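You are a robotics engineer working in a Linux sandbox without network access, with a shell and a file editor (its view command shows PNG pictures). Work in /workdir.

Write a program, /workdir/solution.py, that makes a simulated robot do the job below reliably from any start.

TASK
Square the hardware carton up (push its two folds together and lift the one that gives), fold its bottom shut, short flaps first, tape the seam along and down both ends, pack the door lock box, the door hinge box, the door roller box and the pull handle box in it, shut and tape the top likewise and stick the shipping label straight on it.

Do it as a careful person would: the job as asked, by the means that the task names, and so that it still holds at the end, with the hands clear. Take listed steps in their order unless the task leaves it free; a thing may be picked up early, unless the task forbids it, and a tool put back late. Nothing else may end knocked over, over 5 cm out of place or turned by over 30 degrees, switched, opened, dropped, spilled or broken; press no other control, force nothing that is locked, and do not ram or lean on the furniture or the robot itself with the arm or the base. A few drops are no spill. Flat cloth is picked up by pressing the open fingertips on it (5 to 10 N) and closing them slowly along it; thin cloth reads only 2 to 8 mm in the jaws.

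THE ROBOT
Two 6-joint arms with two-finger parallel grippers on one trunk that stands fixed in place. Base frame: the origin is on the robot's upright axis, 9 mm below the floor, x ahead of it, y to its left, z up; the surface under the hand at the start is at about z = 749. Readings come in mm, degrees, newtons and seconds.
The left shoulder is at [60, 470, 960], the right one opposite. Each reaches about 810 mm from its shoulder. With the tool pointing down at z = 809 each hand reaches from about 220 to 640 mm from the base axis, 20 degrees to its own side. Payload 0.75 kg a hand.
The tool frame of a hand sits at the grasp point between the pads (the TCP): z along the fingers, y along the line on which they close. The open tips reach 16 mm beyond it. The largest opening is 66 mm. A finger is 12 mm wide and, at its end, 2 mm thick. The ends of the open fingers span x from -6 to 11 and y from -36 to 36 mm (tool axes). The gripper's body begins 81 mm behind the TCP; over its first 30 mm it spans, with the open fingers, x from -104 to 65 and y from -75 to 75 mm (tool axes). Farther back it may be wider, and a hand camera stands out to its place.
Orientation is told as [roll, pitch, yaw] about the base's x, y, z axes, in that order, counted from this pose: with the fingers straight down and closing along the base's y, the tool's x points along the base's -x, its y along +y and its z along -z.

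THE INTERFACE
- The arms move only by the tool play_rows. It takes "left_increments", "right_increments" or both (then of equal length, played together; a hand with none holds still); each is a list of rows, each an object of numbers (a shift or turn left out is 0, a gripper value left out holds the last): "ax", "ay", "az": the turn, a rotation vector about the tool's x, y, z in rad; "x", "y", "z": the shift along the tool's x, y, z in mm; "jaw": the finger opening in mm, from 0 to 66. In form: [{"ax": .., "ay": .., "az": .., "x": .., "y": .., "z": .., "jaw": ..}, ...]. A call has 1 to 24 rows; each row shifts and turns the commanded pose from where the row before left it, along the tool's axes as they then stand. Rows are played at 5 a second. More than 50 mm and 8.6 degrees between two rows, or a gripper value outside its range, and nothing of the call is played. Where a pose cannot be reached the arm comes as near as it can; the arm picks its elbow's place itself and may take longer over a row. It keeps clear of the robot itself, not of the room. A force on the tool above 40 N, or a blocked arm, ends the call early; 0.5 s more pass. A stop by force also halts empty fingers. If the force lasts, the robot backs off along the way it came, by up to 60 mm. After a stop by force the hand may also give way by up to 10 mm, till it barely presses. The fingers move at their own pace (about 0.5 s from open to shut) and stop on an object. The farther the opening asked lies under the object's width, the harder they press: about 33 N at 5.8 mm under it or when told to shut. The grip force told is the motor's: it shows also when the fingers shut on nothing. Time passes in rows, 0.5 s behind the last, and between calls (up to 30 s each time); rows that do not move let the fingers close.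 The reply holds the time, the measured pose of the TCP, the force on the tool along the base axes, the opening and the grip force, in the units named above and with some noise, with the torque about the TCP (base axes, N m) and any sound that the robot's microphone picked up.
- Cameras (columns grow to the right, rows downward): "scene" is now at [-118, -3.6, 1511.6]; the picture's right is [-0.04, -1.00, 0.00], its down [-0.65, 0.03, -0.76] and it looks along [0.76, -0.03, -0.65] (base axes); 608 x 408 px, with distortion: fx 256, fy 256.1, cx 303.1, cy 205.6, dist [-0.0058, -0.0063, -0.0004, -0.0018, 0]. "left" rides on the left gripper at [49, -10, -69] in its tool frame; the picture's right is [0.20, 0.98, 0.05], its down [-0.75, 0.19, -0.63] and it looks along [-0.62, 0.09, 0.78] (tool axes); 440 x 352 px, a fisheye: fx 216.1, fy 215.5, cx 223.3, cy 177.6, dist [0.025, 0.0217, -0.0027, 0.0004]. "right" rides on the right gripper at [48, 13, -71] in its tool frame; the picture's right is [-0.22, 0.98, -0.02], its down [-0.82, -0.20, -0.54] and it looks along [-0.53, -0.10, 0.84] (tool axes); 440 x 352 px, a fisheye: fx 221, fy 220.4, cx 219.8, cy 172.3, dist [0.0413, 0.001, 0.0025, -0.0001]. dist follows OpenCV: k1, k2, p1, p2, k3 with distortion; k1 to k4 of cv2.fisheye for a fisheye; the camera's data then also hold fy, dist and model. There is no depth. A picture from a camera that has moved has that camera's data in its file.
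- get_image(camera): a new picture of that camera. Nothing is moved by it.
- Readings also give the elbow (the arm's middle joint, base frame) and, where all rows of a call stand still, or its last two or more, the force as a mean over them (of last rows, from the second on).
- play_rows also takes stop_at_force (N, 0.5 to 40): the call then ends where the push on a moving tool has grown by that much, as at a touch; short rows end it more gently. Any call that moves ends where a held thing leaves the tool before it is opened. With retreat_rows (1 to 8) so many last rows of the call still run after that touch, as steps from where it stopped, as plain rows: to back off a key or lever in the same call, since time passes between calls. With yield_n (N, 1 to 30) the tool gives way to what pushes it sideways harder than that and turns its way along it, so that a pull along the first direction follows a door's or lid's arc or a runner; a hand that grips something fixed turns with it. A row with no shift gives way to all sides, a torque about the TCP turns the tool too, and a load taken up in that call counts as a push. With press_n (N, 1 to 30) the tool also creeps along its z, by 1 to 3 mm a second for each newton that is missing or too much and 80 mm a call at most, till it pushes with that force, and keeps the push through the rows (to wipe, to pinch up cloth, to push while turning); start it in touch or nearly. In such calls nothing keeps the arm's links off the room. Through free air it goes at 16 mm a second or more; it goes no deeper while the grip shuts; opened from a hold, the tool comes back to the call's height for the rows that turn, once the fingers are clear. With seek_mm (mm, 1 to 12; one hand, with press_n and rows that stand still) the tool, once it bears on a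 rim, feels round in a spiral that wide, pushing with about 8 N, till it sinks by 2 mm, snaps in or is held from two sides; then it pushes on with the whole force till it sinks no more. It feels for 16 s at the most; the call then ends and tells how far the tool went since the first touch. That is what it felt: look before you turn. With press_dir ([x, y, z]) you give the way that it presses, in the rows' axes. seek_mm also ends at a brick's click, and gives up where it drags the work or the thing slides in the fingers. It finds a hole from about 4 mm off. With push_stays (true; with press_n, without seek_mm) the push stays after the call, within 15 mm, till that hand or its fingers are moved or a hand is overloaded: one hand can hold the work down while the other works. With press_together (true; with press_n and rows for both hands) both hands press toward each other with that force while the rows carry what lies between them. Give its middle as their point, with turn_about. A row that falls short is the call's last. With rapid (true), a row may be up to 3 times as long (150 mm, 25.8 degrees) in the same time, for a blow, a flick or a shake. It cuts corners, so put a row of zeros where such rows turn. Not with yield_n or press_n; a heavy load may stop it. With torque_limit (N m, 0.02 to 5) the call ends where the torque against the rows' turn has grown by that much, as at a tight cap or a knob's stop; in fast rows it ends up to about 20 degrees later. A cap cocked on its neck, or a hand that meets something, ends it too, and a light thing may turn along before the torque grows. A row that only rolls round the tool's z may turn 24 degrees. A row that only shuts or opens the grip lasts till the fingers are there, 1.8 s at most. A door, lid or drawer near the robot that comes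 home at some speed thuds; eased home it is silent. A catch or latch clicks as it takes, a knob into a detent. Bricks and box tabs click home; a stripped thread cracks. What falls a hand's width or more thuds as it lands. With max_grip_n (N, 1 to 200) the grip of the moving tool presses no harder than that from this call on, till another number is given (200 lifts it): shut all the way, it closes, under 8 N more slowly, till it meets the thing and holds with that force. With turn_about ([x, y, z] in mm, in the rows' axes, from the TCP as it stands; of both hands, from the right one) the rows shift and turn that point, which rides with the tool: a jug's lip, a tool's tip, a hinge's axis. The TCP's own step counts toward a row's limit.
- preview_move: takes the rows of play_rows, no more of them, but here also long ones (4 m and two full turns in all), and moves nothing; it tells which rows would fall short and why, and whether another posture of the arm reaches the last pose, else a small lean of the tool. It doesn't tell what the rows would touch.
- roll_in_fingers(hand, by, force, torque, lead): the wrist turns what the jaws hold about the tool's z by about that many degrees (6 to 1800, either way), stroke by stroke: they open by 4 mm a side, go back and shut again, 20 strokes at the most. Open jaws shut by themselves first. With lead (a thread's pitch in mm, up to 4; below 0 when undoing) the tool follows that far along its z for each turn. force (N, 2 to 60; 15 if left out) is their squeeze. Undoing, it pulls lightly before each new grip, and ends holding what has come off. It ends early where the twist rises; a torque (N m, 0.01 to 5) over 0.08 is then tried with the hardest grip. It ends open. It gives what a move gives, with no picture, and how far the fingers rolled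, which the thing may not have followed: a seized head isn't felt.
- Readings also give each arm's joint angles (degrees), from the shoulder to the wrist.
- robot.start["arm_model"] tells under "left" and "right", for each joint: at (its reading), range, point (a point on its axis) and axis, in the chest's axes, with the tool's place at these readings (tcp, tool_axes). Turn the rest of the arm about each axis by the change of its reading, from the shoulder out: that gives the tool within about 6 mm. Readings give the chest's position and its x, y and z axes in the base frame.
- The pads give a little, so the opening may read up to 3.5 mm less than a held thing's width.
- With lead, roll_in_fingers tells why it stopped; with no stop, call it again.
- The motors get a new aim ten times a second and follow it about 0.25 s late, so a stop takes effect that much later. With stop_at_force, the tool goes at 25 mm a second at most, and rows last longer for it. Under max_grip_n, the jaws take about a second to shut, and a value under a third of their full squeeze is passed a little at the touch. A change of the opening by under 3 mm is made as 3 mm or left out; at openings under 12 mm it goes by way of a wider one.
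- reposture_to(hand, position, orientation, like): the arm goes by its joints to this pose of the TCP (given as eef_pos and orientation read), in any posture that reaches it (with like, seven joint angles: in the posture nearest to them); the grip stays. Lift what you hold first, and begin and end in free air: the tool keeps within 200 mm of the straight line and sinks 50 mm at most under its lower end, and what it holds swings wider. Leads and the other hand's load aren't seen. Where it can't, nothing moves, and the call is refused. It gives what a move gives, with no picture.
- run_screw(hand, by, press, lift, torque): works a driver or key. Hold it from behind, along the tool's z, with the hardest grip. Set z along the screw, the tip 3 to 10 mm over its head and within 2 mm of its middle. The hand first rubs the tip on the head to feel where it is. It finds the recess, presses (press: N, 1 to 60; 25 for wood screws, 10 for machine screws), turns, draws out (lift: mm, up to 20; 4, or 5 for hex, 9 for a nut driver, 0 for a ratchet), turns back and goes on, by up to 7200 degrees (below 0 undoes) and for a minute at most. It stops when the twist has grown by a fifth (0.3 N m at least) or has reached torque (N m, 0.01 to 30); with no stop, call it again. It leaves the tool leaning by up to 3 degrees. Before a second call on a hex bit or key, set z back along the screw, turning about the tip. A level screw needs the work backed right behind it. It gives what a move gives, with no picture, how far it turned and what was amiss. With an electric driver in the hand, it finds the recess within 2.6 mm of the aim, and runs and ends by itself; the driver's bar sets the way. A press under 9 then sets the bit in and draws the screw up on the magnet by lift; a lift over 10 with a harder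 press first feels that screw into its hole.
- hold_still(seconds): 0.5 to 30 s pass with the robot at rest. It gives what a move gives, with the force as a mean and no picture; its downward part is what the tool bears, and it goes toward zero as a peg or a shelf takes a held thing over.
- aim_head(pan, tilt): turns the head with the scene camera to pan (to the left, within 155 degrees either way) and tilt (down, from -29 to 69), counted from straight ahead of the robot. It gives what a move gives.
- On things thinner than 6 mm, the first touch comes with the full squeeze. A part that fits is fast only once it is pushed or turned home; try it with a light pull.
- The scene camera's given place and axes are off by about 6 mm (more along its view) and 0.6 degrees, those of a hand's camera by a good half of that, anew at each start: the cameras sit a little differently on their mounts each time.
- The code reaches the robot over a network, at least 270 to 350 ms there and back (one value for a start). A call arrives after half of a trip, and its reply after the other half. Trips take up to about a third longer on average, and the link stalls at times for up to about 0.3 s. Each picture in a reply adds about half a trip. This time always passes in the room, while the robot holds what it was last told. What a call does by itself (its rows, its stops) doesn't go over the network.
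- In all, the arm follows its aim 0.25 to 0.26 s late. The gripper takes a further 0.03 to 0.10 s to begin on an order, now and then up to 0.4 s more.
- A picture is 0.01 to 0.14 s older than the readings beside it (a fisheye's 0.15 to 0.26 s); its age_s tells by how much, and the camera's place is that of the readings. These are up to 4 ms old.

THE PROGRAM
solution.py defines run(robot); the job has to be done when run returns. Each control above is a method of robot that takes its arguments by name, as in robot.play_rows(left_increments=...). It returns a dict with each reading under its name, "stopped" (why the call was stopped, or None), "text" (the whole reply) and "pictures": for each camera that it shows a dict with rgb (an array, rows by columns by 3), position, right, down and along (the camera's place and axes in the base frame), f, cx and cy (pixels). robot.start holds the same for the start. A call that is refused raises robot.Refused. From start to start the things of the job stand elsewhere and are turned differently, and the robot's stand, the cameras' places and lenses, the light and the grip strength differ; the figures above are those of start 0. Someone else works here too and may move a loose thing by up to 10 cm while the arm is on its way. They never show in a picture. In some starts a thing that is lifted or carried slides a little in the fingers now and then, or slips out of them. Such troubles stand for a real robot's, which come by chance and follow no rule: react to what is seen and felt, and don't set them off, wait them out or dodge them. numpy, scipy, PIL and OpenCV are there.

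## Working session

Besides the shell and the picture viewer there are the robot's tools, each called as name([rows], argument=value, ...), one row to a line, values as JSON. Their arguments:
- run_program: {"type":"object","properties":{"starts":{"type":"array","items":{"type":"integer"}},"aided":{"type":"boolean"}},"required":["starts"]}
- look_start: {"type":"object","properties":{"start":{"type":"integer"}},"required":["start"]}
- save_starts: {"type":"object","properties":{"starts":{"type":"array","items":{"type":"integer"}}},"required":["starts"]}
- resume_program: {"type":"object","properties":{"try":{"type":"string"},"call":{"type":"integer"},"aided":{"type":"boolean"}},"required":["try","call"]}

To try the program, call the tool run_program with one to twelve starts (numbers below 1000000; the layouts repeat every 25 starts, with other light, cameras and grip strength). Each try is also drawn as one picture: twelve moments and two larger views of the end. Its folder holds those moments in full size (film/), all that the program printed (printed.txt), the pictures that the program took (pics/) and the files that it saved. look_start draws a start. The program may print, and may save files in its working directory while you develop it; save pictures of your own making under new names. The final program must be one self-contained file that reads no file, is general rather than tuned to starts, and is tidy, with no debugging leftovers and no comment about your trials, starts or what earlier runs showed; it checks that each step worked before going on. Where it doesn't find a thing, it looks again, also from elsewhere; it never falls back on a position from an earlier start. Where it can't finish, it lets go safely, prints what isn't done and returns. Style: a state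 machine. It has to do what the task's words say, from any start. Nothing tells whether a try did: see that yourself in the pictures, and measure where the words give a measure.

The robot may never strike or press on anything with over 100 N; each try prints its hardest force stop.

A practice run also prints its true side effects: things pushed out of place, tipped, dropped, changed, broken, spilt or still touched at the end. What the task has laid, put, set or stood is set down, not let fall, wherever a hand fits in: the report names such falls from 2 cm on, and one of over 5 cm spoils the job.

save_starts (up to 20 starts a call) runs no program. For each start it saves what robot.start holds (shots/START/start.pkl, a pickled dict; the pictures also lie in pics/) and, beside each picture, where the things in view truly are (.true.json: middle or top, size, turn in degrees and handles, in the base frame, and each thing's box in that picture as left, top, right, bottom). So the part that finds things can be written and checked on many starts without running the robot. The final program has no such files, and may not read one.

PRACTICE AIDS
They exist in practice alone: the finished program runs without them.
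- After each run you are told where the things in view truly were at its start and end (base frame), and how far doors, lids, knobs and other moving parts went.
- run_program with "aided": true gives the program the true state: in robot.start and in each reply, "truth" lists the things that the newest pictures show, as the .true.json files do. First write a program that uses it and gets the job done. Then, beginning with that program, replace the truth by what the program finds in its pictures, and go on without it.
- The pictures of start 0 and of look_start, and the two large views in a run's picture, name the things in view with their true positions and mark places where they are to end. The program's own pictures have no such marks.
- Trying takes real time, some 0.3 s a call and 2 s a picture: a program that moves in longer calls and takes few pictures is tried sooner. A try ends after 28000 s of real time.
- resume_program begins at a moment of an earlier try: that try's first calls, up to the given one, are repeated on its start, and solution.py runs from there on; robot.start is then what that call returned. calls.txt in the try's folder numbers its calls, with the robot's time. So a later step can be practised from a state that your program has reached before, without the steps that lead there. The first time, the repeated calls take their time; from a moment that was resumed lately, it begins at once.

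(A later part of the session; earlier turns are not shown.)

```bash
cd /workdir && cat src/e_body.py src/f_paths.py
```

```text
# ------------------------------------------------------------------------------------------------------ motion

class Body:
    """The robot's arms and cameras, in true coordinates."""

    def __init__(self, robot):
        self.robot = robot
        self.readings = dict(robot.start)
        self.heard = ""
        self.arms = {hand: Arm(hand) for hand in HANDS}
        self.mounts = {camera: np.zeros(6) for camera in (*HANDS, SCENE)}
        for hand in HANDS:
            self.restart(hand)

    def call(self, control, **arguments):
        try:
            reply = getattr(self.robot, control)(**arguments)
        except self.robot.Refused as refusal:
            raise Setback(f"{control} was refused: {refusal}") from refusal
        self.readings.update(reply)
        self.heard += " ".join(line for line in reply["text"].splitlines() if "heard" in line)
        return reply

    def joints(self, hand):
        arm = self.arms[hand]
        coarse = np.delete(self.readings[f"{hand}_joint angles"], 2) * arm.signs
        R = Rotation.from_euler("xyz", self.readings[f"{hand}_orientation"], degrees=True).as_matrix() @ TOOL_DOWN
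        fine = arm.nearest(arm.inverse(vec(*self.readings[f"{hand}_eef_pos"]), R), coarse)
        return coarse if fine is None else fine

    def restart(self, hand):
        """After a stop the robot commands the pose that it measures."""
        arm = self.arms[hand]
        arm.q = self.joints(hand)
        arm.sent, arm.wrench, arm.trend = arm.forward(arm.q), np.zeros(6), np.zeros(6)

    def anchor(self, hand):
        """Rows are relative. In free air, this makes the robot's command equal to the one reckoned here."""
        arm = self.arms[hand]
        orientation = Rotation.from_matrix(arm.sent[1] @ TOOL_DOWN).as_euler("xyz", degrees=True)
        self.call("reposture_to", hand=hand, position=arm.sent[0].tolist(), orientation=orientation.tolist(),
                  like=np.insert(arm.q * arm.signs, 2, 0).tolist())

    def pose(self, hand):
        return self.arms[hand].pose(self.joints(hand))

    def aim(self, hand):
        return self.arms[hand].pose(self.arms[hand].q)

    def tip(self, hand):
        pose = self.pose(hand)
        return pose.p + TIP * pose.R[:, 2]

    def gap(self, hand):
        return self.readings[f"{hand}_finger_gap"]

    def wait(self, seconds):
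        self.call("hold_still", seconds=seconds)

    def look(self, *cameras):
        views = []
        for camera in cameras:
            picture = self.call("get_image", camera=camera)["pictures"][camera]
            views.append(View(camera, picture, {hand: (arm, self.joints(hand), self.gap(hand)) for hand, arm in self.arms.items()}))
            views[-1].place(self.mounts[camera])
        return views

    def play(self, tracks, **options):
        """Plays one list of (joints, wrench, opening) a hand, a row each."""
        count = max(map(len, tracks.values()))
        tracks = {hand: track + track[-1:] * (count - len(track)) for hand, track in tracks.items()}
        for first in range(0, count, 24):
            rows = {f"{hand}_increments": [self.arms[hand].row_to(*step) for step in track[first:first + 24]]
                    for hand, track in tracks.items()}
            stopped = self.call("play_rows", **rows, **options)["stopped"]
            if stopped:
                for hand in tracks:
                    self.restart(hand)
                raise Setback(stopped)

    def move(self, paths, speed=120, **options):
        """Takes each hand through its aims along straight lines, in step with the other. None waits a step."""
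        tracks = {hand: [(self.arms[hand].q, self.arms[hand].wrench, None)] for hand in paths}
        for aims in itertools.zip_longest(*paths.values()):
            legs = {hand: aim for hand, aim in zip(paths, aims) if aim}
            count = max(self.arms[hand].rows_needed(tracks[hand][-1][0], aim, speed) for hand, aim in legs.items())
            for hand, track in tracks.items():
                if hand not in legs:
                    track += track[-1:] * count
                    continue
                (q, wrench, _), aim = track[-1], legs[hand]
                goal = np.zeros(6) if aim.force is None else np.r_[aim.force, 0, 0, 0][:6]
                track += zip(self.arms[hand].line(q, aim, count), np.linspace(wrench, goal, count + 1)[1:], [aim.jaw] * count)
        self.play({hand: track[1:] for hand, track in tracks.items()}, **options)

    def between(self, hand, postures):
        """Postures a row apart that lead, joint by joint, from the present one through these."""
        arm, way = self.arms[hand], []
        for a, b in zip([arm.q, *postures], postures):
            poses = [arm.forward(q) for q in np.linspace(a, b, 7)]
            pace = max(max(norm(u[0] - v[0]) / 40, norm(to_rotvec(u[1].T @ v[1])) / 7.6) for u, v in zip(poses, poses[1:]))
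            way += list(np.linspace(a, b, math.ceil(max(6 * pace, abs(b - a).max() / 12, 0.5)) + 1)[1:])
        return way

    def swing(self, ways, jaws=None):
        self.play({hand: [(q, np.zeros(6), (jaws or {}).get(hand)) for q in way] for hand, way in ways.items()})

    def route(self, hand, aims, blocks, carried):
        """A clear way to the first aim, ending in the posture that suits the aims after it."""
        arm, other = self.arms[hand], self.arms[HANDS[hand == LEFT]]
        goal = max(arm.postures(aims[0]), default=None, key=lambda q: min(arm.ease(aims, q), 9) - abs(q - arm.q).max() / 90)
        if goal is None or arm.ease(aims, goal) < -12:
            raise Setback(f"the {hand} hand cannot work at {np.round(aims[0].p)}")
        other_hand = hand_points(other.pose(other.q), other.jaw)

        def room(q):
            pose = arm.pose(q)
            points = np.vstack([hand_points(pose, max(arm.jaw, aims[0].jaw or 0)), *(pose.p + pose.R @ c for c in carried)])
            return min(clearance(points, blocks), cdist(points, other_hand).min() - 20)

        def raised(q, lift, back):
            pose = arm.pose(q)
            return arm.nearest(arm.postures(pose.shifted(lift * UP - back * level(q[0]))), q)

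        needed = min(20, room(arm.q) - 3, room(goal) - 3)
        best_room, best_way = -math.inf, None
        for lift, back in ((0, 0), (50, 10), (100, 30), (60, 100), (170, 60), (150, 150), (250, 120)):
            stops = [raised(q, lift + max(0, arm.pose(r).p[2] - arm.pose(q).p[2]) / 2, back) if lift else None
                     for q, r in ((arm.q, goal), (goal, arm.q))]
            way = self.between(hand, [np.clip(q, JOINT_LOW, JOINT_HIGH) for q in stops if q is not None] + [goal])
            least = min(map(room, way))
            if least > best_room:
                best_room, best_way = least, way
            if least >= needed:
                break
        if best_room < min(0, needed - 10):
            raise Setback(f"the {hand} hand has no clear way to {np.round(aims[0].p)}")
        return best_way

    def travel(self, paths, blocks, carried=()):
        """Takes each hand through free air to the beginning of its path. `carried` are points in the tool frame."""
        paths = {hand: [aim for aim in aims if aim] for hand, aims in paths.items()}
        self.swing({hand: self.route(hand, aims, blocks, carried) for hand, aims in paths.items()},
                   {hand: aims[0].jaw for hand, aims in paths.items()})



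# ------------------------------------------------------------------------------------------------------- paths

SIDES = {LEFT: 1, RIGHT: -1}


def watching(point, heading, distance=340, pitch=40):
    """The aim from which a hand's camera sees a point just below the fingers."""
    R = pointing(heading, pitch + 15)
    return Aim(point - distance * pointing(heading, pitch)[:, 2] - R @ (49, 0, -70), R, OPEN)


def sliding(flat, goal):
    """Both hands press on the flat carton and take it along."""
    turn, paths = wrap(goal.yaw - flat.yaw), {}
    for hand, side in SIDES.items():
        R = pointing(-55 * side, 55)
        points = [flat.p + (goal.p - flat.p) * t + 90 * level(90 * side + turn * (t - 0.5)) + 7 * UP for t in (0, 0.5, 1)]
        pull = 1.8 * unit(points[2] - points[0]) - 7 * UP
        paths[hand] = [tip_at(points[0] + 50 * UP, R), tip_at(points[0] + 8 * UP, R),
                       tip_at(points[0], R, force=-7 * UP, rows=3), tip_at(points[0], R, force=pull),
                       *(tip_at(point, R, force=pull, speed=60) for point in points[1:]),
                       tip_at(points[2], R, force=-7 * UP, rows=2), tip_at(points[2] + 50 * UP, R, rows=3)]
    return paths


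def squaring(flat, angle):
    """The left hand holds the lower layer at its edge; the right pushes the other fold toward it and lifts it.

    Returns the paths that take hold, that bend the creases to `angle`, and that let go.
    """
    front = Spot(flat.at(-WIDTH / 2, 0, 0), flat.yaw)

    def holding(y, z, force=0, **more):
        return tip_at(front.at(25, y, z), pointing(flat.yaw + 90, 45, 90), 0, -force * UP, **more)

    def lifting(a, radius=143, z=1.5, push=4, **more):
        R = pointing(np.interp(a, (70, 140), (flat.yaw + 180, 86)), np.interp(a, (60, 140), (65, 30)), 90)
        return pad_at(front.at(105 + radius * cos(a), 0, z + radius * sin(a)), R, UP, OPEN,
                      -push * max(0, cos(a)) * flat.x, **more)

    take = {LEFT: [holding(-145, 50), holding(-145, 6), holding(-114, 6, speed=40), holding(-114, 3, 12, rows=4)],
            RIGHT: [lifting(0, 175, 60, 0), lifting(0, 175, 8, 0), None, lifting(0, 172, 1, 0), lifting(0, 147, 1, speed=30)]}
    bend = {RIGHT: [lifting(a, speed=90) for a in (5, 10, 20, *range(30, int(angle), 15), angle)]}
    leave = {RIGHT: [lifting(a, radius, push=0) for a, radius in ((120, 148), (105, 155), (90, 165), (75, 200), (60, 260))],
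             LEFT: [None] * 4 + [holding(-150, 35)]}
    return take, bend, leave


def standing_up(tube, goal, slant, swing):
    """The left hand pinches the upper bottom flap of the lying tube and stands it on its top flaps."""
    middle = tube.at(0, 0, (WIDTH + CARD) / 2)
    grip = np.array([[-cos(slant), 0, sin(slant)], [sin(slant), 0, cos(slant)], [0, 1, 0]])

    def holding(t, back=0, jaw=0, lift=0, **more):
        R = about_z(tube.yaw + wrap(goal.yaw - tube.yaw) * t + swing * sin(180 * t)) @ about_x(-90 * t)
        p = middle + (goal.p - middle) * t
        p[2] = tube.p[2] + (WIDTH + CARD) / 2 * cos(90 * t) + OPEN_END * sin(90 * t) + lift
        return Aim(p + R @ (vec(-0.3 * slant, -107, WIDTH / 2) - back * grip[:, 2]), R @ grip, jaw, **more)

    take = [holding(0, 70, 40), holding(0, 0, 40, speed=60), holding(0, rows=4)]
    carry = [*(holding(t, lift=45 - 25 * t, speed=90) for t in np.linspace(0, 1, 8)), holding(1, speed=30)]
    return take, carry, [holding(1, 0, 40, rows=3), holding(1, 60, 40, 30)]


def at_folds(carton, skew, force=0, out=0, up=0, **more):
    """The half-open fingers of each hand straddle one of the two corners that were the flat carton's folds."""
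    across = level(carton.yaw + 90 + skew)
    diagonal, span = (LENGTH + 6) * carton.x + (WIDTH + 6) * across, 40 * across - 19 * carton.x
    aims = {}
    for hand, side in SIDES.items():
        heading = heading_of(span) - 90 * side
        point = carton.at(0, 0, up - 20) + side * (40 * across + 19 * carton.x - diagonal) / 2 - out * level(heading)
        aims[hand] = tip_at(point, pointing(heading, 25), norm(span), side * force * unit(diagonal), **more)
    return aims


def on_short_flap(carton, hand, angle, out=0, up=0, effort=1.0):
    """A pad lies on the outside of the short flap on that hand's side, which is folded by `angle`."""
    side = SIDES[hand]
    inward = side * carton.x * cos(angle) - UP * sin(angle)
    lean = 12 * (hand == RIGHT)
    point = carton.at(-side * (LENGTH / 2 + out - 46 * sin(angle)), lean, SHORT_HINGE + 46 * cos(angle) + up) - 2 * inward
    R = from_rotvec(lean * carton.x) @ pointing(carton.yaw + 90 - 90 * side, np.interp(angle, (30, 90, 120), (56, 62, 72)), 90)
    R = from_rotvec(lean * np.interp(angle, (0, 45), (2, 0)) * carton.x) @ R
    return pad_at(point, R, side * carton.x, np.interp(angle, (40, 80), (60, 0)),
                  inward * effort * np.interp(angle, (0, 15, 120), (0, 3, 8)))


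def facing(carton, hand):
    """The carton's frame as a hand meets it: y leads from the long wall on that hand's side to the other."""
    return carton.turned(180 * (hand == LEFT))


def over_long_flap(carton, hand, angle, force=0, up=0, beyond=16, push=(0, 0)):
    """The shut fingers lie across the edge of the long flap on that hand's side, their tips `beyond` it."""
    own = facing(carton, hand)
    edge = own.at(25, FLAP * sin(angle) - WIDTH / 2, SHUT_END + 1 + FLAP * cos(angle) + up)
    heading, pitch = own.yaw + np.interp(angle, (45, 90), (115, 108)), np.interp(angle, (0, 50), (12, 22))
    return tip_at(edge + beyond * pointing(heading, pitch - 20)[:, 2], pointing(heading, pitch, -90 * SIDES[hand]), 0,
                  push[0] * own.x + push[1] * own.y - force * UP)


def on_top(carton, hand, x, y, force=0, up=0, push=0, **more):
    """The shut fingers lie flat on the carton, from that hand's side, and push it along the seam."""
    own = facing(carton, hand)
    return tip_at(own.at(x, y, SHUT_END + 1 + up), pointing(own.yaw + 110, 24, -90 * SIDES[hand]), 0,
                  push * own.x - force * UP, **more)


class GunHold(namedtuple("GunHold", "p R")):
    """The pose of the gun in the tool frame."""

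    def aim(self, roller, R, force=(0, 0, 0), **more):
        """The handle gives between the pads, so the hand turns further by as much."""
        tool = R @ self.R.T
        give = from_rotvec(GUN_GIVE * (R[:, 1] @ force) * R[:, 2])
        return Aim(roller - tool @ self.p, give @ tool, 0, np.r_[force, np.cross(tool @ self.p / 1000, force)], **more)

    def outline(self):
        corners = itertools.product((13, -160), (-13, 115), (-GUN_THICKNESS / 2, GUN_THICKNESS / 2))
        return [self.p + self.R @ corner for corner in corners]


SWIVEL, GUN_GIVE = 40, 0.9      # degrees; degrees per newton across the roller
GUN_HOLD = GunHold(TIP * UP - about_z(180) @ about_y(SWIVEL - 180) @ GUN_GRIP, about_z(180) @ about_y(SWIVEL - 180))


def raising_gun(gun, steepness):
    """The handle is raised about the nose. It swivels between the pads, which then hold it over a greater length."""
    nose = vec(0, 0, -GUN_THICKNESS / 2)
    return [tip_at(gun.world(nose + about_y(steepness * t) @ (GUN_GRIP - nose) + ROLLER_RADIUS * sin(steepness * t) * UP),
                   pointing(gun.yaw, 90 + (steepness - SWIVEL) * t, 180)) for t in np.linspace(0, 1, 5)]


def rolling(carton, hold, x, drop, face, slope, force=0, away=0, lift=0, **more):
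    """The roller bears on the seam's line at x, `drop` below the top: on the first wall (-90), the top or the last (90).

    The handle leads, `slope` off the upright.
    """
    way = facing(carton, LEFT)
    normal = way.x * sin(face) + UP * cos(face)
    R = np.c_[-way.x * sin(slope) - UP * cos(slope), -way.x * cos(slope) + UP * sin(slope), way.y]
    return hold.aim(way.at(x, 0, SHUT_END - drop) + (ROLLER_RADIUS + away) * normal, R,
                    lift * UP - force * normal, **more)


def clasping(carton, force=0, out=0, roll=0, pitch=13, **more):
    """The fingertips of both hands bear on the long walls of the carton, which is turned over by `roll`."""
    turn, aims = from_rotvec(roll * carton.y), {}
    for hand, twist, jaw in ((LEFT, 0, OPEN), (RIGHT, -90, 0)):
        own = facing(carton, hand)
        aims[hand] = tip_at(own.at(0, -(WIDTH + CARD) / 2 - out, 0) - 20 * turn @ UP,
                            turn @ pointing(own.yaw + 90, pitch * cos(roll), twist), jaw, force * own.y, **more)
    return aims



def at_long_flaps(carton, face, angle, force=0, away=0, up=0, **more):
    """Both long flaps are folded by `angle`. Shut fingers push on their outer face (1), or open ones hook the inner (-1)."""
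    aims = {}
    for hand, side in SIDES.items():
        own = facing(carton, hand)
        push, along = face * (own.y * cos(angle) - UP * sin(angle)), own.y * sin(angle) + UP * cos(angle)
        pitch, jaw = (40, 0) if face > 0 else (72 + 0.8 * angle, 56)
        R = pointing(own.yaw + 90, pitch, -90 * side) @ about_y(20 * (hand == RIGHT))
        point = own.at(0, -WIDTH / 2, LONG_HINGE + up) + FLAP * along + 18 * (-along if face > 0 else R[:, 2])
        aims[hand] = pad_at(point - (3 + away) * push, R, push, jaw, force * push, **more)
    return aims


def gripping(box, R, depth, jaw, back=0, **more):
    """The fingertips are `depth` below the top of the box, either side of it."""
    return tip_at(box.spot.at(0, 0, box.height - depth) - back * R[:, 2], R, jaw, **more)


def lowering(carton, box, lateral, base, depth):
    """Takes a box down into the carton. The hand leans toward the middle to clear the flaps."""
    lean = math.copysign(6 if base else 14, lateral)
    tilt = from_rotvec(lean * carton.x)
    inner = math.copysign(box.width / 2, lateral)
    tips = (carton.at(STACK_X, lateral - inner, 2 * CARD - SHUT_END + base) + tilt @ (inner * carton.y + (box.height - depth) * UP))
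    down = tip_at(tips, tilt @ pointing(carton.yaw, 90))
    return [tip_at(carton.at(STACK_X, 0, OPEN_END + 45), from_rotvec(-12 * carton.x) @ pointing(carton.yaw, 90)),
            tip_at(carton.at(STACK_X, lateral / 2, 85), from_rotvec(lean / 2 * carton.x) @ pointing(carton.yaw, 90)),
            down.shifted(45 * UP), down.shifted(10 * UP, speed=50), down]


def held_corners(box, depth):
    return [vec(x * box.length, y * box.width, TIP + box.height - depth) for x in (-0.5, 0.5) for y in (-0.5, 0.5)]


def together(steps):
    """Turns a list of steps, each with aims for some hands, into a path for each hand."""
    return {hand: [step.get(hand) for step in steps] for hand in HANDS if any(hand in step for step in steps)}


class LabelGrip(namedtuple("LabelGrip", "slant tilt roll")):
    """One finger is over the label's near end and one under it. They point `slant` off its length, and `tilt` down."""

    def at(self, label, angle=0, jaw=0, back=0, up=0, **more):
        """The label stands at `angle` on its far end."""
        free, heading = LABEL_LENGTH - LABEL_PINCH, label.yaw + self.slant
        point = label.at(LABEL_LENGTH / 2 - free * cos(angle), 0, free * sin(angle) + up) - back * level(heading)
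        return tip_at(point, from_rotvec(self.tilt * label.y) @ pointing(heading, 0, self.roll), jaw, **more)

    def taking(self, label):
        return [self.at(label, 0, 26, 40, 50), self.at(label, 0, 26, 32), self.at(label, 0, 26, speed=40),
                self.at(label, 0, 26, rows=2), self.at(label, rows=4), self.at(label, 15, speed=40),
                self.at(label, 30, speed=40), self.at(label, 30, up=60)]

    def laying(self, place):
        return [self.at(place, 35, up=50), *(self.at(place, angle, speed=35) for angle in (35, 18, 4))]

    def leaving(self, place):
        return [self.at(place, 4, 12, up=6, rows=4), self.at(place, 4, 12, 32, 6, speed=20), self.at(place, 4, 12, 40, 50)]
```

```bash
cd /workdir && sed -n 1,260p src/g_job.py
```

```text
# --------------------------------------------------------------------------------------------------------- job

CALIBRATION_POSTURES = (
    (0, -30, 120, -16, 60, 29), (-50, -14, 110, 3, 54, 14), (-58, 0, 120, 49, 48, -62), (-39, 19, 89, 2, 67, 71),
    (-25, 17, 85, 2, 58, 154), (-15, 27, 73, 0, 70, 65), (7, 18, 86, -41, 78, 97), (0, 0, 110, -4, 75, 22),
    (-29, 14, 74, 0, 87, -89), (-32, 4, 112, -20, 32, -118), (-35, 12, 110, -75, -35, -35), (-26, -7, 83, 0, 84, -36))
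REST_POSTURE = (12, -25, 105, 0, 85, 12)
GRIP_DEPTH = 14                             # of the fingertips below the top of a box that is packed
TAIL = 50                                   # length of the tape on each end wall
WORK_PLACE = Spot(vec(385, -5, 0), -38)     # where both hands reach all round the carton


class Job:
    """The state machine. Each state is a method that returns the next one, or raises a Setback."""

    def __init__(self, robot):
        self.body, self.scene = Body(robot), Scene()
        self.state = "calibrate"
        self.end = "bottom"
        self.squaring_place = self.hold = None
        self.overbend = 135
        self.packed = []

    def run(self):
        while self.state:
            self.step()

    def step(self):
        self.state = getattr(self, self.state)()

    # ---- helpers

    def take_posture(self, posture):
        body = self.body
        body.swing({hand: body.between(hand, [vec(*posture) * vec(arm.side, 1, 1, arm.side, 1, arm.side)])
                    for hand, arm in body.arms.items()}, dict.fromkeys(HANDS, 0))

    def travel(self, *stages, carried=(), skip=()):
        """Takes the hands of the first stage to its beginning, in postures that suit all the stages."""
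        paths = {hand: [aim for stage in stages for aim in stage.get(hand, [])] for hand in stages[0]}
        self.body.travel(paths, self.scene.obstacles(*skip), carried)

    def rest(self, *hands):
        self.travel({hand: [Aim(vec(340, 440 * SIDES[hand], 1000), TOOL_DOWN)] for hand in hands})

    def watch(self, point, hands=HANDS, **options):
        """Pictures of a point from the head and from the given hands."""
        self.travel({hand: [watching(point, heading_of(point - self.body.arms[hand].shoulder), **options)] for hand in hands})
        return self.body.look(SCENE, *hands)

    def margin(self, paths, blocks):
        """How far paths keep from the joints' limits (degrees) and from obstacles (mm), whichever is less."""
        least = math.inf
        for hand, aims in paths.items():
            aims = [aim for aim in aims if aim]
            least = min(least, clearance(np.vstack([hand_points(aim, aim.jaw) for aim in aims]), blocks))
            if least > -20:
                least = min(least, self.body.arms[hand].best_ease(aims))
        return least

    def work_place(self, height):
        return Spot(WORK_PLACE.p + (self.scene.bench + height) * UP, WORK_PLACE.yaw)

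    def watch_carton(self, hands=HANDS):
        return self.scene.find_carton(self.watch(self.scene.carton.p, hands))

    # ---- getting ready

    def calibrate(self):
        body, views = self.body, []
        body.call("aim_head", pan=0, tilt=45)
        for hand in HANDS:
            body.anchor(hand)
        for posture in (*CALIBRATION_POSTURES, REST_POSTURE):
            self.take_posture(posture)
            views += body.look(*HANDS)
        views += body.look(SCENE)
        if calibrate(views, body.arms, body.mounts) < 800:
            raise Setback("the pictures do not fit together")
        self.scene.survey(views)
        return "plan_squaring"

    def way_of_flat(self, goal):
        flat = self.scene.flat
        return [flat_block(Spot(flat.p + (goal.p - flat.p) * t, flat.yaw + wrap(goal.yaw - flat.yaw) * t))
                for t in np.linspace(0, 1, 5)]

    def needed_room(self, goal):
        """The parts of the bench that the carton and the hands pass over."""
        return [*self.way_of_flat(goal)[1:], Block(Spot(goal.at(10, 0, 0), goal.yaw), 490, 270, 50),
                Block(Spot(goal.at(-52, -160, 0), goal.yaw), 90, 130, 50), Block(self.work_place(0), 370, 340, 50)]

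    def in_the_way(self, goal):
        room = self.needed_room(goal)
        return [name for name, box in self.scene.boxes.items() if clearance(box.footprint(), room) < 5]

    def plan_squaring(self):
        scene, fixed = self.scene, [*self.scene.fixtures(), self.scene.gun_block()]

        def effort(goal):
            return (norm(goal.p - scene.flat.p) / 2 + abs(wrap(goal.yaw - scene.flat.yaw)) + abs(goal.p[1]) / 2
                    + 80 * len(self.in_the_way(goal)))

        def margin(goal):
            gaps = [clearance(block.footprint(), fixed) for block in self.way_of_flat(goal)]
            take, bend, _ = squaring(goal, 140)
            room = min(gaps[-1] - 5, min(gaps) - min(gaps[0], 12) + 12)
            return room - 10 if room < 0 else self.margin({LEFT: take[LEFT], RIGHT: take[RIGHT] + bend[RIGHT]}, fixed)

        goals = [Spot(vec(x, y, scene.bench), yaw) for x in range(415, 515, 15) for y in range(-60, 170, 20)
                 for yaw in range(-118, -80, 7)]
        self.squaring_place = first_good(sorted(goals, key=effort), margin, 8)
        return "make_room"

    def make_room(self):
        names = self.in_the_way(self.squaring_place)
        if not names:
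            return "slide_flat"
        name = max(names, key=lambda other: self.scene.boxes[other].spot.p[1])
        self.park(name, self.needed_room(self.squaring_place))
        return "make_room"

    # ---- boxes

    def plan_grip(self, name, hands, tilts, depth):
        """The hand and the tool axes for taking a box, as upright as reach and room allow."""
        box, others = self.scene.boxes[name], self.scene.obstacles(name, "bench")
        grips = []
        for hand, tilt in itertools.product(hands, tilts):
            outward = heading_of(box.spot.p - self.body.arms[hand].shoulder)
            along = pointing(outward, 90 - tilt)[:, 2]
            for turn in (0, 180):
                across = level(outward + wrap(box.spot.yaw - outward, 180) + turn + 90)
                camera_side = unit(np.cross(across, along))
                grips.append((hand, np.c_[camera_side, np.cross(along, camera_side), along]))

        def margin(grip):
            return self.margin({grip[0]: [gripping(box, grip[1], depth, box.width + 8, back) for back in (60, 0)]}, others)

        grip = first_good(grips, margin, 3)
        return (*grip, margin(grip))

    def take_box(self, name, hand, R, depth):
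        """Lifts a box off the bench. Returns False if it has to be planned anew, since the box lies elsewhere."""
        body, box = self.body, self.scene.boxes[name]
        jaw = min(OPEN, box.width + 16)
        self.travel({hand: [gripping(box, R, depth, OPEN, 75), gripping(box, R, depth, jaw)]})
        seen = self.scene.find_box(name, body.look(SCENE, hand))
        if seen.spot.apart(box.spot, 50) > 15:
            return False
        R = about_z(wrap(seen.spot.yaw - box.spot.yaw, 180)) @ R
        grip = gripping(seen, R, depth, jaw, speed=60)
        body.move({hand: [gripping(seen, R, depth, jaw, 35), grip, grip.but(rows=2), grip.but(jaw=0, rows=6)]}, max_grip_n=22)
        body.arms[hand].load = 3.5, vec(0, 0, TIP)
        body.move({hand: [grip.shifted(25 * UP, jaw=0, speed=40), grip.shifted(70 * UP - 10 * R[:, 2], jaw=0)]})
        if abs(body.gap(hand) - box.width) > 8:
            raise Setback(f"the {name} is not between the fingers")
        return True

    def park(self, name, keep_clear):
        """Sets a box down where it is out of the way and easy for the left hand to take."""
        body, scene = self.body, self.scene
        depth = scene.boxes[name].height * 0.55
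        hand, R, _ = self.plan_grip(name, HANDS, (0, 8, 16, 24, 30, 36), depth)
        box, others = scene.boxes[name], scene.obstacles(name, "bench")
        # Between the pads the box keeps its tilt about the line on which they close, and no other.
        tilt = math.degrees(math.asin(R[2, 0]))

        def path(place):
            R = pointing(place.spot.yaw, 90 + tilt)
            down = gripping(place, R, depth + 1, 0, speed=40)
            return [gripping(place, R, depth - 70, 0), gripping(place, R, depth - 12, 0), down,
                    down.but(jaw=box.width + 8, rows=3), gripping(place, R, depth, box.width + 8, 70)]

        def cost(place):
            outline = place._replace(width=place.width + 30).footprint()
            return (norm(place.spot.p[:2] - (440, 340)) / 8 - min(clearance(outline, others), 40)
                    + 300 * (clearance(outline, others) < 10) + 100 * (clearance(outline, keep_clear) < 10))

        places = sorted((box._replace(spot=Spot(vec(x, y, scene.bench), yaw)) for x in range(330, 611, 35)
                         for y in range(250, 461, 35) for yaw in (0, -45, -90, 45)), key=cost)
        if hand == RIGHT:
            places = [box._replace(spot=Spot(scene.flat.at(x, y, FLAT_HEIGHT), 55)) for x in (-120, -80, -40) for y in (-60, 0)]
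        aims = path(first_good(places, lambda place: self.margin({hand: path(place)}, others), 3))
        if self.take_box(name, hand, R, depth):
            self.travel({hand: aims}, carried=held_corners(box, depth), skip=[name])
            body.move({hand: aims[:2]})
            body.arms[hand].load = None
            body.move({hand: aims[2:]})
            scene.boxes[name] = box._replace(spot=Spot(aims[2].p + TIP * aims[2].R[:, 2] - (box.height - depth - 1) * UP,
                                                       heading_of(aims[2].R[:, 1]) - 90))
            scene.find_box(name, body.look(SCENE, hand))

    # ---- squaring up

    def slide_flat(self):
        goal = self.squaring_place
        flat = self.scene.find_flat(self.watch(self.scene.flat.p, pitch=55))
        turn = wrap(goal.yaw - flat.yaw)
        if norm(goal.p - flat.p) < 12 and abs(turn) < 4:
            return "square"
        part = 35 / max(35, abs(turn))
        paths = sliding(flat, Spot(flat.p + (goal.p - flat.p) * part, flat.yaw + turn * part))
        self.travel(paths)
        self.body.move(paths)
        return "slide_flat"

    def square(self):
        body, scene = self.body, self.scene
        take, bend, leave = squaring(scene.flat, self.overbend)
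        self.travel(take, bend, leave)
        body.move(take, 80)
        body.move(bend)
        body.wait(8)
        body.move(leave)
        scene.tube = scene.on_bench(scene.flat, -WIDTH / 2)
        return "stand_up"

    def stand_up(self):
        body, scene = self.body, self.scene
        tube, goal = scene.find_tube(self.watch(scene.tube.at(0, 0, WIDTH / 2))), self.work_place(OPEN_END)
        take, carry, leave = max((standing_up(tube, goal, slant, swing) for slant in (10, 20, 32) for swing in (-20, 0, 20)),
                                 key=lambda stages: self.margin({LEFT: sum(stages, [])}, scene.fixtures()))
        self.rest(RIGHT)
        self.travel({LEFT: take + carry})
        body.move({LEFT: take}, max_grip_n=200)
        if body.gap(LEFT) < 0.7:
            raise Setback("the flap is not between the fingers")
        body.move({LEFT: carry})
        body.move({LEFT: leave})
        scene.carton, scene.rise = goal, OPEN_END
        return "true_up"

    def true_up(self):
        """Pushed a little past square, the creases spring back to where they were set."""
        carton, goal, skew = self.watch_carton(), self.work_place(OPEN_END), self.scene.skew
        if skew > -30.5 and carton.apart(goal) < 135:
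            return "fold_short_flaps"
        paths = together([at_folds(carton, skew, out=60, up=30), at_folds(carton, skew, out=30), at_folds(carton, skew, speed=40),
                          at_folds(carton, skew, 1.5), at_folds(goal, 10, 2.5, rows=10, speed=40), at_folds(goal, 10, 2.5, rows=4),
                          at_folds(goal, 0, rows=5), at_folds(goal, 0, out=40, speed=50), at_folds(goal, 0, out=60, up=30)])
        self.travel(paths)
        self.body.move(paths)
        return "true_up"

    # ---- shutting and taping

    def fold_short_flaps(self):
        body, carton = self.body, self.watch_carton()
        most = {LEFT: 100 if self.packed else 124, RIGHT: 124}
        paths = {hand: [on_short_flap(carton, hand, 0, 30, 45), on_short_flap(carton, hand, 0, 18).but(speed=100),
                        *(on_short_flap(carton, hand, min(angle, most[hand])) for angle in range(0, 121, 15)),
                        on_short_flap(carton, hand, most[hand], effort=1.5 if most[hand] > 120 else 1)] for hand in HANDS}
        self.travel(paths)
        body.move(paths, 50)
        body.wait(8)
        paths = {hand: [on_short_flap(carton, hand, min(110, most[hand]), effort=0.5),
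                        on_short_flap(carton, hand, 95, effort=0.3)] for hand in HANDS}
```

```bash
cd /workdir && sed -n 261,440p src/g_job.py; cat src/z_harness.py dev/truth.py dev/x.py
```

```text
        paths[RIGHT] += [on_short_flap(carton, RIGHT, 70, 0, 15, 0), on_short_flap(carton, RIGHT, 0, 0, 60, 0)]
        body.move(paths, 80)
        return "fold_long_flaps"

    def raise_long_flap(self, carton, hand):
        steps = [at_long_flaps(carton, 1, -35, away=25, up=40), at_long_flaps(carton, 1, -35, away=15, up=10),
                 *(at_long_flaps(carton, 1, angle, force) for angle, force in ((-25, 0), (-10, 3), (9, 4))),
                 at_long_flaps(carton, 1, 9, 4, rows=10), at_long_flaps(carton, 1, -5), at_long_flaps(carton, 1, -5, away=25, up=20)]
        path = {hand: [step[hand] for step in steps]}
        self.travel(path)
        self.body.move(path, 50)

    def begin_long_flap(self, carton, hand):
        if self.packed:
            self.raise_long_flap(carton, hand)
        path = {hand: [over_long_flap(carton, hand, 0, up=25, beyond=-25), over_long_flap(carton, hand, 0, up=12).but(speed=100),
                       *(over_long_flap(carton, hand, angle, 7, push=(0, 1)) for angle in (3, 15, 30, 45))]}
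        rest = [over_long_flap(carton, hand, angle, force) for angle, force in ((60, 6), (75, 6), (90, 12))]
        self.travel(path, {hand: rest})
        self.body.move(path, 40)
        return rest

    def fold_long_flaps(self):
        body, scene = self.body, self.scene
        carton = self.watch_carton([RIGHT])
        rest = self.begin_long_flap(carton, RIGHT)
        body.move({LEFT: [body.aim(LEFT).shifted(120 * UP - 70 * carton.x, speed=120)], RIGHT: [None, *rest]}, 40)
        body.move({RIGHT: [over_long_flap(carton, RIGHT, 75), over_long_flap(carton, RIGHT, 55),
                           over_long_flap(carton, RIGHT, 48, up=12), on_top(carton, RIGHT, 25, -30, up=60),
                           on_top(carton, RIGHT, 25, -27, 5), on_top(carton, RIGHT, 25, -27, 12, rows=3)]}, 60)
        first, carton = carton, self.watch_carton([LEFT])
        body.move({LEFT: self.begin_long_flap(carton, LEFT)}, 40)
        body.move({LEFT: [over_long_flap(carton, LEFT, 90, 14)],
                   RIGHT: [on_top(first, RIGHT, 25, -27, rows=3), on_top(first, RIGHT, 25, -27, up=20),
                           on_top(first, RIGHT, 45, -80, up=70, speed=150)]}, 40)
        scene.rise = SHUT_END
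        self.watch_carton([RIGHT])
        return "take_gun"

    def gun_path(self, gun):
        grip = Spot(gun.world(GUN_GRIP), gun.yaw)
        paths = (raising_gun(Spot(grip.turned(turn).world(-GUN_GRIP), gun.yaw + turn), steepness)
                 for turn in (0, 5, -5, 10, -10) for steepness in (50, SWIVEL))
        return first_good(paths, lambda aims: self.margin({RIGHT: [*aims, aims[-1].shifted(40 * UP)]}, self.scene.fixtures()), 2)

    def take_gun(self):
        body, scene = self.body, self.scene
        gun = scene.gun
        path = self.gun_path(gun)
        self.travel({RIGHT: [path[0].shifted(110 * UP, jaw=OPEN), *path]})
        if scene.find_gun(body.look(SCENE, RIGHT)).apart(gun) > 20:
            return "take_gun"
        grip, *rise = self.gun_path(scene.gun)
        self.travel({RIGHT: [grip.shifted(90 * UP, jaw=50), grip, *rise]})
        body.move({RIGHT: [grip.shifted(40 * UP, jaw=50), grip.but(jaw=50, speed=60), grip.but(rows=7)]}, max_grip_n=10)
        if not 17 < body.gap(RIGHT) < 28:
            raise Setback("the tape gun's handle is not between the fingers")
        body.move({RIGHT: rise}, 70)
        body.move({RIGHT: [rise[-1].but(rows=3)]}, max_grip_n=200)
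        self.hold = GUN_HOLD
        body.arms[RIGHT].load = GUN_WEIGHT, self.hold.p + self.hold.R @ GUN_MASS_CENTRE
        body.move({RIGHT: [rise[-1].shifted(40 * UP)]}, 70)
        return "tape"

    def tape(self):
        body, scene = self.body, self.scene
        carton, edge = scene.carton, (LENGTH + CARD) / 2
        pressing = body.aim(LEFT)

        def roll(*where, **how):
            return rolling(carton, self.hold, *where, **how)

        def stages():
            first = [roll(-edge, -50, -90, 20, away=25), roll(-edge, TAIL, -90, 8, away=20, speed=80), roll(-edge, TAIL, -90, 6),
                     roll(-edge, TAIL - 9, -90, 6, 3, rows=4), roll(-edge, 8, -90, 8, 3, lift=2),
                     roll(-edge, -12, -90, 12, 1, lift=3), roll(6 - edge, -3, 0, 15, lift=2, rows=3),
                     roll(16 - edge, 0, 0, 15, rows=2), roll(22 - edge, 0, 0, 15, 5, rows=2), roll(-55, 0, 0, 20, 7)]
            rest = [roll(edge - 14, 0, 0, 43, 4), roll(edge, 0, 45, 47, 2, rows=3),
                    roll(edge, 10, 90, 51, 2.5, rows=3), roll(edge, TAIL - 6, 90, 54, 2.5)]
            cut = [roll(edge, TAIL, 90, 36, 2), roll(edge, TAIL, 90, 28, away=30), roll(edge, -30, 90, 0, away=40),
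                   roll(edge, -90, 90, -10, away=20)]
            return first, rest, cut

        first, rest, cut = stages()
        self.travel({RIGHT: [*first, *rest, *cut]}, carried=self.hold.outline(), skip=["gun"])
        self.hold = scene.find_hold(body.look(SCENE, *HANDS), body.pose(RIGHT), self.hold)
        first, rest, cut = stages()
        body.move({RIGHT: first[:2]})
        body.move({RIGHT: first[2:4], LEFT: [None, pressing.but(force=2 * carton.x - 14 * UP)]}, 30)
        body.move({RIGHT: first[4:8]}, 30)
        body.move({RIGHT: first[8:], LEFT: [None, pressing.but(force=-14 * UP)]}, 30)
        body.move({LEFT: [pressing.but(rows=2), pressing.shifted(20 * UP), on_top(carton, LEFT, 0, -55, up=20),
                          on_top(carton, LEFT, 0, -55, 12, rows=4)]}, 60)
        body.move({RIGHT: rest[:1]}, 40)
        body.move({RIGHT: rest[1:2], LEFT: [on_top(carton, LEFT, 0, -55, 14, push=2)]}, 30)
        for away in (4, 9, 15):
            body.move({RIGHT: [roll(edge, 0, 70, 49, away=away, rows=2), roll(edge, 9, 90, 51, away=away, lift=-1, rows=3)]}, 30)
            if body.pose(RIGHT).p[2] - body.aim(RIGHT).p[2] < 7:
                break
        body.move({RIGHT: rest[2:3]}, 30)
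        body.move({RIGHT: rest[3:]}, 30)
        body.move({RIGHT: cut}, 70)
        body.move({LEFT: [on_top(carton, LEFT, 0, -55, rows=2), on_top(carton, LEFT, 0, -70, up=60)]})
        return "put_gun_back"

    def put_gun_back(self):
        body, scene = self.body, self.scene
        top, *sink = self.gun_path(scene.gun)[::-1]
        self.travel({RIGHT: [top.shifted(40 * UP), top, *sink]}, carried=self.hold.outline(), skip=["gun"])
        body.move({RIGHT: [top.shifted(15 * UP), top.but(speed=30)]})
        body.arms[RIGHT].load = self.hold = None
        body.move({RIGHT: [top.but(rows=3), *sink]}, 70, max_grip_n=10)
        body.move({RIGHT: [sink[-1].but(jaw=50, rows=4), sink[-1].shifted(110 * UP, jaw=OPEN)]}, max_grip_n=200)
        scene.find_gun(body.look(SCENE, RIGHT))
        return "check_tape"

    def check_tape(self):
        carton = self.scene.carton
        self.travel({LEFT: [watching(carton.at(-100, 0, 30), carton.yaw - 15, 240, 35)], RIGHT: [watching(carton.at(100, 0, 30), carton.yaw + 130, 260, 30)]})
        self.body.look(SCENE, *HANDS)
        return "stick_label" if self.packed else "turn_over"

    # ---- packing

    def turn_over(self):
        body, scene = self.body, self.scene
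        carton, high, goal = self.watch_carton(), self.work_place(185), self.work_place(SHUT_END)
        take = together([clasping(carton, out=50), clasping(carton, out=12), clasping(carton, speed=30), clasping(carton, 4, rows=4)])
        turn = together([clasping(Spot(carton.p + 30 * UP, carton.yaw), 4), *(clasping(high, 4, roll=roll) for roll in range(0, 181, 20)),
                         clasping(Spot(goal.p + 20 * UP, goal.yaw), 4, roll=180), clasping(goal, 3, 0, 180, 20, speed=25)])
        leave = together([clasping(goal, 0, 0, 180, 22, rows=4), clasping(goal, 0, 35, 180, 32)])
        self.travel(take, turn, leave)
        body.move(take)
        body.move(turn, 70)
        body.move(leave, 60)
        scene.carton, scene.rise = goal, OPEN_END
        return "spread_flaps"

    def spread_flaps(self):
        """The hand is as wide as the carton, so the long flaps are bent outward."""
        carton = self.watch_carton()
        bend = together([at_long_flaps(carton, -1, 0, away=22, up=60), at_long_flaps(carton, -1, 0, away=18, speed=80),
                         *(at_long_flaps(carton, -1, -angle, min(5, angle / 5)) for angle in range(0, 51, 10))])
        leave = together([at_long_flaps(carton, -1, -30), at_long_flaps(carton, -1, -18), at_long_flaps(carton, -1, -18, up=50)])
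        self.travel(bend, leave)
        self.body.move(bend, 50)
        self.body.wait(4)
        self.body.move(leave, 60)
        self.watch_carton()
        self.rest(RIGHT)
        return "pack"

    def pack(self):
        body, scene = self.body, self.scene
        name = next(name for name in STACKS if name not in self.packed)
        _, R, margin = self.plan_grip(name, [LEFT], [0], GRIP_DEPTH)
        if margin < 0:
            self.park(name, [])
        elif self.take_box(name, LEFT, R, GRIP_DEPTH):
            box, (lateral, below) = scene.boxes[name], STACKS[name]
            *path, down = lowering(scene.carton, box, lateral, scene.boxes[below].height if below else 0, GRIP_DEPTH)
            self.travel({LEFT: [*path, down]}, carried=held_corners(box, GRIP_DEPTH), skip=[name])
            body.move({LEFT: path}, 90)
            body.arms[LEFT].load = None
            body.move({LEFT: [down.but(rows=4)]})
            jaw = body.gap(LEFT) + 9
            body.move({LEFT: [down.but(jaw=jaw, rows=4), down.shifted(-30 * down.R[:, 2], jaw=jaw, speed=50),
                              *(aim.but(jaw=jaw) for aim in path[1::-1])]})
            scene.find_box(name, body.look(SCENE, LEFT))
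            self.packed.append(name)
        return "pack" if len(self.packed) < len(STACKS) else "fold_short_flaps"


# ===================================================================== practice harness (not in the final program)
import pickle, time, traceback, builtins
np.set_printoptions(precision=1, suppress=True, linewidth=200)
LOG = open('log.txt', 'w'); DEV = dict(n=0, truth={}, seen=[], shots=[], states={})
def log(*a): builtins.print('\n', *a, file=LOG, flush=True, end='')
def add(*a): builtins.print(' ', *a, file=LOG, flush=True, end='')
def print(*a): log('>>', *a)
def I(v): return ','.join(str(int(round(x))) for x in np.ravel(v))
def note(reply):
    if 'truth' in reply:
        DEV['seen'] = []
        for t in reply['truth']:
            k = t['name'].replace('hardware carton ', ''); DEV['truth'][k] = t; DEV['seen'].append(k)
def true_carton():
    T = {k: DEV['truth'][k] for k in DEV['seen']}; a = DEV.get('wall', 90)
    for k in ('left wall', 'right wall'): a = T[k]['now'] if k in T else a
    if 'back wall' in T: a = 180 - T['back wall']['now']
    DEV['wall'] = a; s = vec(cos(a), 0, sin(a)) * 76.8; o = -s; A = []; B = []
    mid = {'front': o, 'back': s, 'left': vec(-106.8, 0, 0), 'right': vec(106.8, 0, 0)}
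    for k, t in T.items():
        w = k.split()
        if k == 'hardware carton': A += [o]; B += [t['centre']]
        elif w[-1] == 'wall': A += [mid[w[0]]]; B += [t['centre']]
        elif w[-1] == 'flap': A += [mid[w[0]] + vec(0, (1 if w[1] == 'top' else -1) * (47 if w[0] in ('left', 'right') else 50.5), 0)]; B += [t['pivot']]
    A = np.array(A); B = np.array(B, float)
    if len(A) < 3 or np.linalg.svd(A - A.mean(0))[1][1] < 40:
        t = T.get('hardware carton')
        if not t or 'inside' not in T: return None
        X = level(t['yaw']); N = level(t['yaw'] + 90); N = N * np.sign(N @ (vec(*T['inside']['top']) - t['centre'])) * sin(t['tilt']) + UP * cos(t['tilt'])
        R = np.c_[X, np.cross(N, X), N]
        return vec(*t['centre']) - R @ o, R, a
    R = Rotation.align_vectors(B - B.mean(0), A - A.mean(0))[0].as_matrix()
    return B.mean(0) - R @ A.mean(0), R, a
def clog():
    t = true_carton()
    if t is None: return
    DEV['carton'] = t
    c, R, a = t; o = f"C {I(c)} y{atan2(R[1, 0], R[0, 0]):.0f} w{a:.0f}" + ("" if abs(R[2]).max() > .9995 else f" up{I(R[2] * 57)}")
    for k, t in sorted(DEV['truth'].items(), key=lambda kv: kv[0].split()[::-1]):
        if k.endswith('flap') and k in DEV['seen'] and abs(t['now']) > 1.5: o += f" {''.join(w[0] for w in k.split()[:2])}={t['now'] + .01:.0f}"
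    if o != DEV.get('last'): add(o)
    DEV['last'] = o
def true_gun(body):
    t = DEV['truth']['red tape gun']; c = vec(*t['centre']); v = vec(*t['handles'][0]) - c
    R = Rotation.align_vectors([v, -body.pose(RIGHT).R[:, 1]], [vec(-93.3, -17.3, 0), vec(0, 1, 0)], weights=[np.inf, 1])[0].as_matrix()
    return c - R @ GUN_MIDDLE, R
def glog(body):
    r, G = true_gun(body); t = body.pose(RIGHT); H = t.R.T @ G; c = DEV['job'].scene.carton
    add(f"G{I(t.R.T @ (r - t.p))} a{atan2(H[0, 0], H[2, 0]):.0f}" + (f" R{I(Spot(DEV['carton'][0], c.yaw).local(r))}" if c and norm(r - c.p) < 300 else f" z{r[2]:.0f}"))
_call, _look, _step = Body.call, Body.look, Job.step
def call(self, control, **kw):
    DEV['n'] += 1; old = dict(DEV['truth']); reply = _call(self, control, **kw); note(reply)
    if control == 'play_rows':
        o = f"#{DEV['n']}"
        for h in HANDS:
            if h + '_increments' in kw:
                e = self.pose(h).p - self.aim(h).p; dq = abs(self.joints(h) - self.arms[h].q).max(); f = vec(*reply[h + '_ft_force'])
                o += f" |{h[0]} {I(self.tip(h))}" + (f" e{I(e)}" if norm(e) > 3 else '') + (f" dq{dq:.0f}" if dq > 8 else '') + (f" f{I(f)}" if norm(f) > 12 else '') + (f" g{self.gap(h):.1f}" if abs(self.gap(h) - self.arms[h].jaw) > 1.5 else '')
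        log(o)
    if reply.get('stopped'): add('STOP', reply['stopped'][:110])
    for l in reply['text'].split('\n'):
        if l and control != 'get_image' and not any(k in l[:25] for k in ('eef_pos', 'orientation', 'ft_', 'mean force', 'finger_gap', 'grip_force', 'joint angles', 'elbow', 'joints allow', 'chest ', 'head pan', 'time_s', 'stops so far', 'stopped in')): add('<<' + l[:150] + '>>')
    if control != 'get_image' or kw['camera'] == SCENE: clog()
    for k in DEV['seen']:
        t = DEV['truth'][k]
        if k == 'red tape gun' and 15 < self.gap(RIGHT) < 28 and control == 'play_rows': glog(self)
        elif (k.endswith('box') or k in ('label feeder', 'red tape gun', 'shipping label')) and k in old and norm(vec(*t['centre']) - old[k]['centre']) > 3: add(f"[{k.split()[-2]} {I(t['centre'])} y{t['yaw']:.0f} t{t['tilt']:.0f}]")
    return reply
def look(self, *cams):
    views = _look(self, *cams); add('(' + ''.join(c[0] for c in cams) + f"{len(DEV['shots'])})")
    for v in views: DEV['shots'].append((v, dict(n=DEV['n'], state=DEV.get('state'), truth=dict(DEV['truth']), seen=list(DEV['seen']), carton=true_carton(), hands={h: (self.joints(h), self.gap(h)) for h in HANDS})))
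    return views
def plain(o):
    if isinstance(o, tuple) and hasattr(o, '_fields'): return ('@nt', type(o).__name__, [plain(v) for v in o])
    if isinstance(o, (list, tuple, set)): return type(o)(plain(v) for v in o)
    if isinstance(o, dict): return {k: plain(v) for k, v in o.items() if k not in ('robot', 'readings')}
    if type(o).__name__ in globals() and hasattr(o, '__dict__') and not isinstance(o, Rotation): return ('@ob', type(o).__name__, plain(o.__dict__))
    return o
def unplain(o):
    if isinstance(o, tuple) and o and isinstance(o[0], str) and o[0] == '@nt': return globals()[o[1]](*unplain(o[2]))
    if isinstance(o, tuple) and o and isinstance(o[0], str) and o[0] == '@ob': x = object.__new__(globals()[o[1]]); x.__dict__.update(unplain(o[2])); return x
    if isinstance(o, (list, tuple, set)): return type(o)(unplain(v) for v in o)
    if isinstance(o, dict): return {k: unplain(v) for k, v in o.items()}
    return o
class Enough(BaseException): pass
def step(self):
    DEV['state'] = self.state; DEV['states'][DEV['n']] = pickle.dumps((plain(self.__dict__), DEV['truth']))
    log(f"== {self.state} @{DEV['n']} t={self.body.readings['time_s']:.0f}")
    DEV['count'] = DEV.get('count', 0) + 1
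    if self.state in UNTIL and DEV['count'] > 1: raise Enough
    _step(self)
Body.call, Body.look, Job.step = call, look, step
def run(robot):
    note(robot.start); job = DEV['job'] = Job(robot)
    if RESUME:
        DEV['n'] = RESUME[0]; d, tr = pickle.loads(RESUME[1]); job.__dict__.update(unplain(d)); DEV['truth'] = {**tr, **DEV['truth']}
        job.body.robot, job.body.readings = robot, dict(robot.start); job.state = STATE or job.state; job.scene.__dict__ = {**Scene().__dict__, **job.scene.__dict__}
    try: (extra if 'extra' in globals() else Job.run)(job)
    except Enough: pass
    except Exception: log(' / '.join(l.strip()[-110:] for l in traceback.format_exc().split('\n') if 'File' in l or l[:1].strip())[-200:][::1].replace('File "solution.py", line ', ''))
    finally:
        log(f"== end t={job.body.readings['time_s']:.0f} cpu={time.process_time():.0f}")
        for v, d in DEV['shots']: v.place(job.body.mounts[v.camera])
        pickle.dump([({k: plain(x) for k, x in v.__dict__.items() if k in ('camera', 'stance', 'arm', 'q', 'rgb', 'focal', 'centre', 'lens', 'fisheye', 'p', 'R', 'mount')}, d) for v, d in DEV['shots']], open('shots.pkl', 'wb'))
        DEV['states'][-1] = pickle.dumps((plain(job.__dict__), DEV['truth'])); pickle.dump(DEV['states'], open('states.pkl', 'wb'))
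        if AWAY: robot.aim_head(pan=150, tilt=-20)

def _T(k): return DEV['truth'][k]
def _blk(k):
    t = _T(k); return Block(Spot(vec(*t['centre'][:2], t['foot_top_z'][0]), t['yaw']), *t['size'])
def _survey(self, views):
    self.bench = _T('door lock box')['foot_top_z'][0]; self.leaflet = _blk('leaflet')
    for k in BOXES: self.find_box(k, views)
    self.find_flat(views); self.find_gun(views); self.find_label(views)
def _box(self, k, views): self.boxes[k] = _blk(k); return self.boxes[k]
def _flat(self, views):
    c, R, a = true_carton() or (add('STALE'), DEV['carton'])[1]; self.flat = self.on_bench(Spot(c, heading_of(R[:, 0]))); return self.flat
def _gun(self, views):
    t = _T('red tape gun'); self.gun = Spot(Spot(vec(*t['centre']), t['yaw']).world(-GUN_MIDDLE), t['yaw']); return self.gun
def _label(self, views):
    t = _T('shipping label'); self.label = Spot(vec(*t['centre']), t['yaw'] + 90); return self.label
def _tube(self, views):
    c, R, a = true_carton() or (add('STALE'), DEV['carton'])[1]; self.tube = self.on_bench(Spot(c, heading_of(R[:, 0]))); self.corner = a; return self.tube
def _carton(self, views, *a, **k):
    c, R, a = true_carton() or (add('STALE'), DEV['carton'])[1]; self.carton = Spot(c, wrap(heading_of(R[:, 0]) + 90, 180) - 90); self.skew = wrap(heading_of(R[:, 0] * cos(a) + R[:, 2] * sin(a)) - self.carton.yaw - 90, 180); return self.carton
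Scene.survey, Scene.find_box, Scene.find_flat, Scene.find_gun, Scene.find_label, Scene.find_tube, Scene.find_carton = _survey, _box, _flat, _gun, _label, _tube, _carton
def _hold(self, views, t, hold):
    r, G = true_gun(DEV['job'].body); return GunHold(t.R.T @ (r - t.p), t.R.T @ G)
Scene.find_hold = _hold
def extra(job):
    body,scene=job.body,job.scene; c=scene.carton; L=scene.label; g=LabelGrip(35,22,90)
    job.travel({RIGHT:g.taking(L),LEFT:[on_top(c,LEFT,-35,-30,up=70)]})
    body.move({RIGHT:g.taking(L)}); body.look(SCENE,RIGHT)
    G=Spot(c.at(0,-30,SHUT_END+1),c.yaw); lay=g.laying(G)
    job.travel({RIGHT:lay},carried=[vec(x,y,110) for x in (-70,70) for y in (-30,30)])
    body.look(SCENE,*HANDS)
    body.move({RIGHT:lay[:2]},30);body.move({RIGHT:lay[2:]},30); body.look(SCENE,*HANDS)
    def press(x,y,f=0,up=0,**k): return tip_at(G.at(x,y,up),pointing(G.yaw-50,45,-90),0,-f*UP,**k)
    body.move({LEFT:[press(35,0,up=40),press(35,0,up=10),press(35,0,6,rows=4)]},60); body.look(SCENE,*HANDS)
    for a in g.leaving(G): body.move({RIGHT:[a]}); body.look(*HANDS)
    body.look(SCENE)
```

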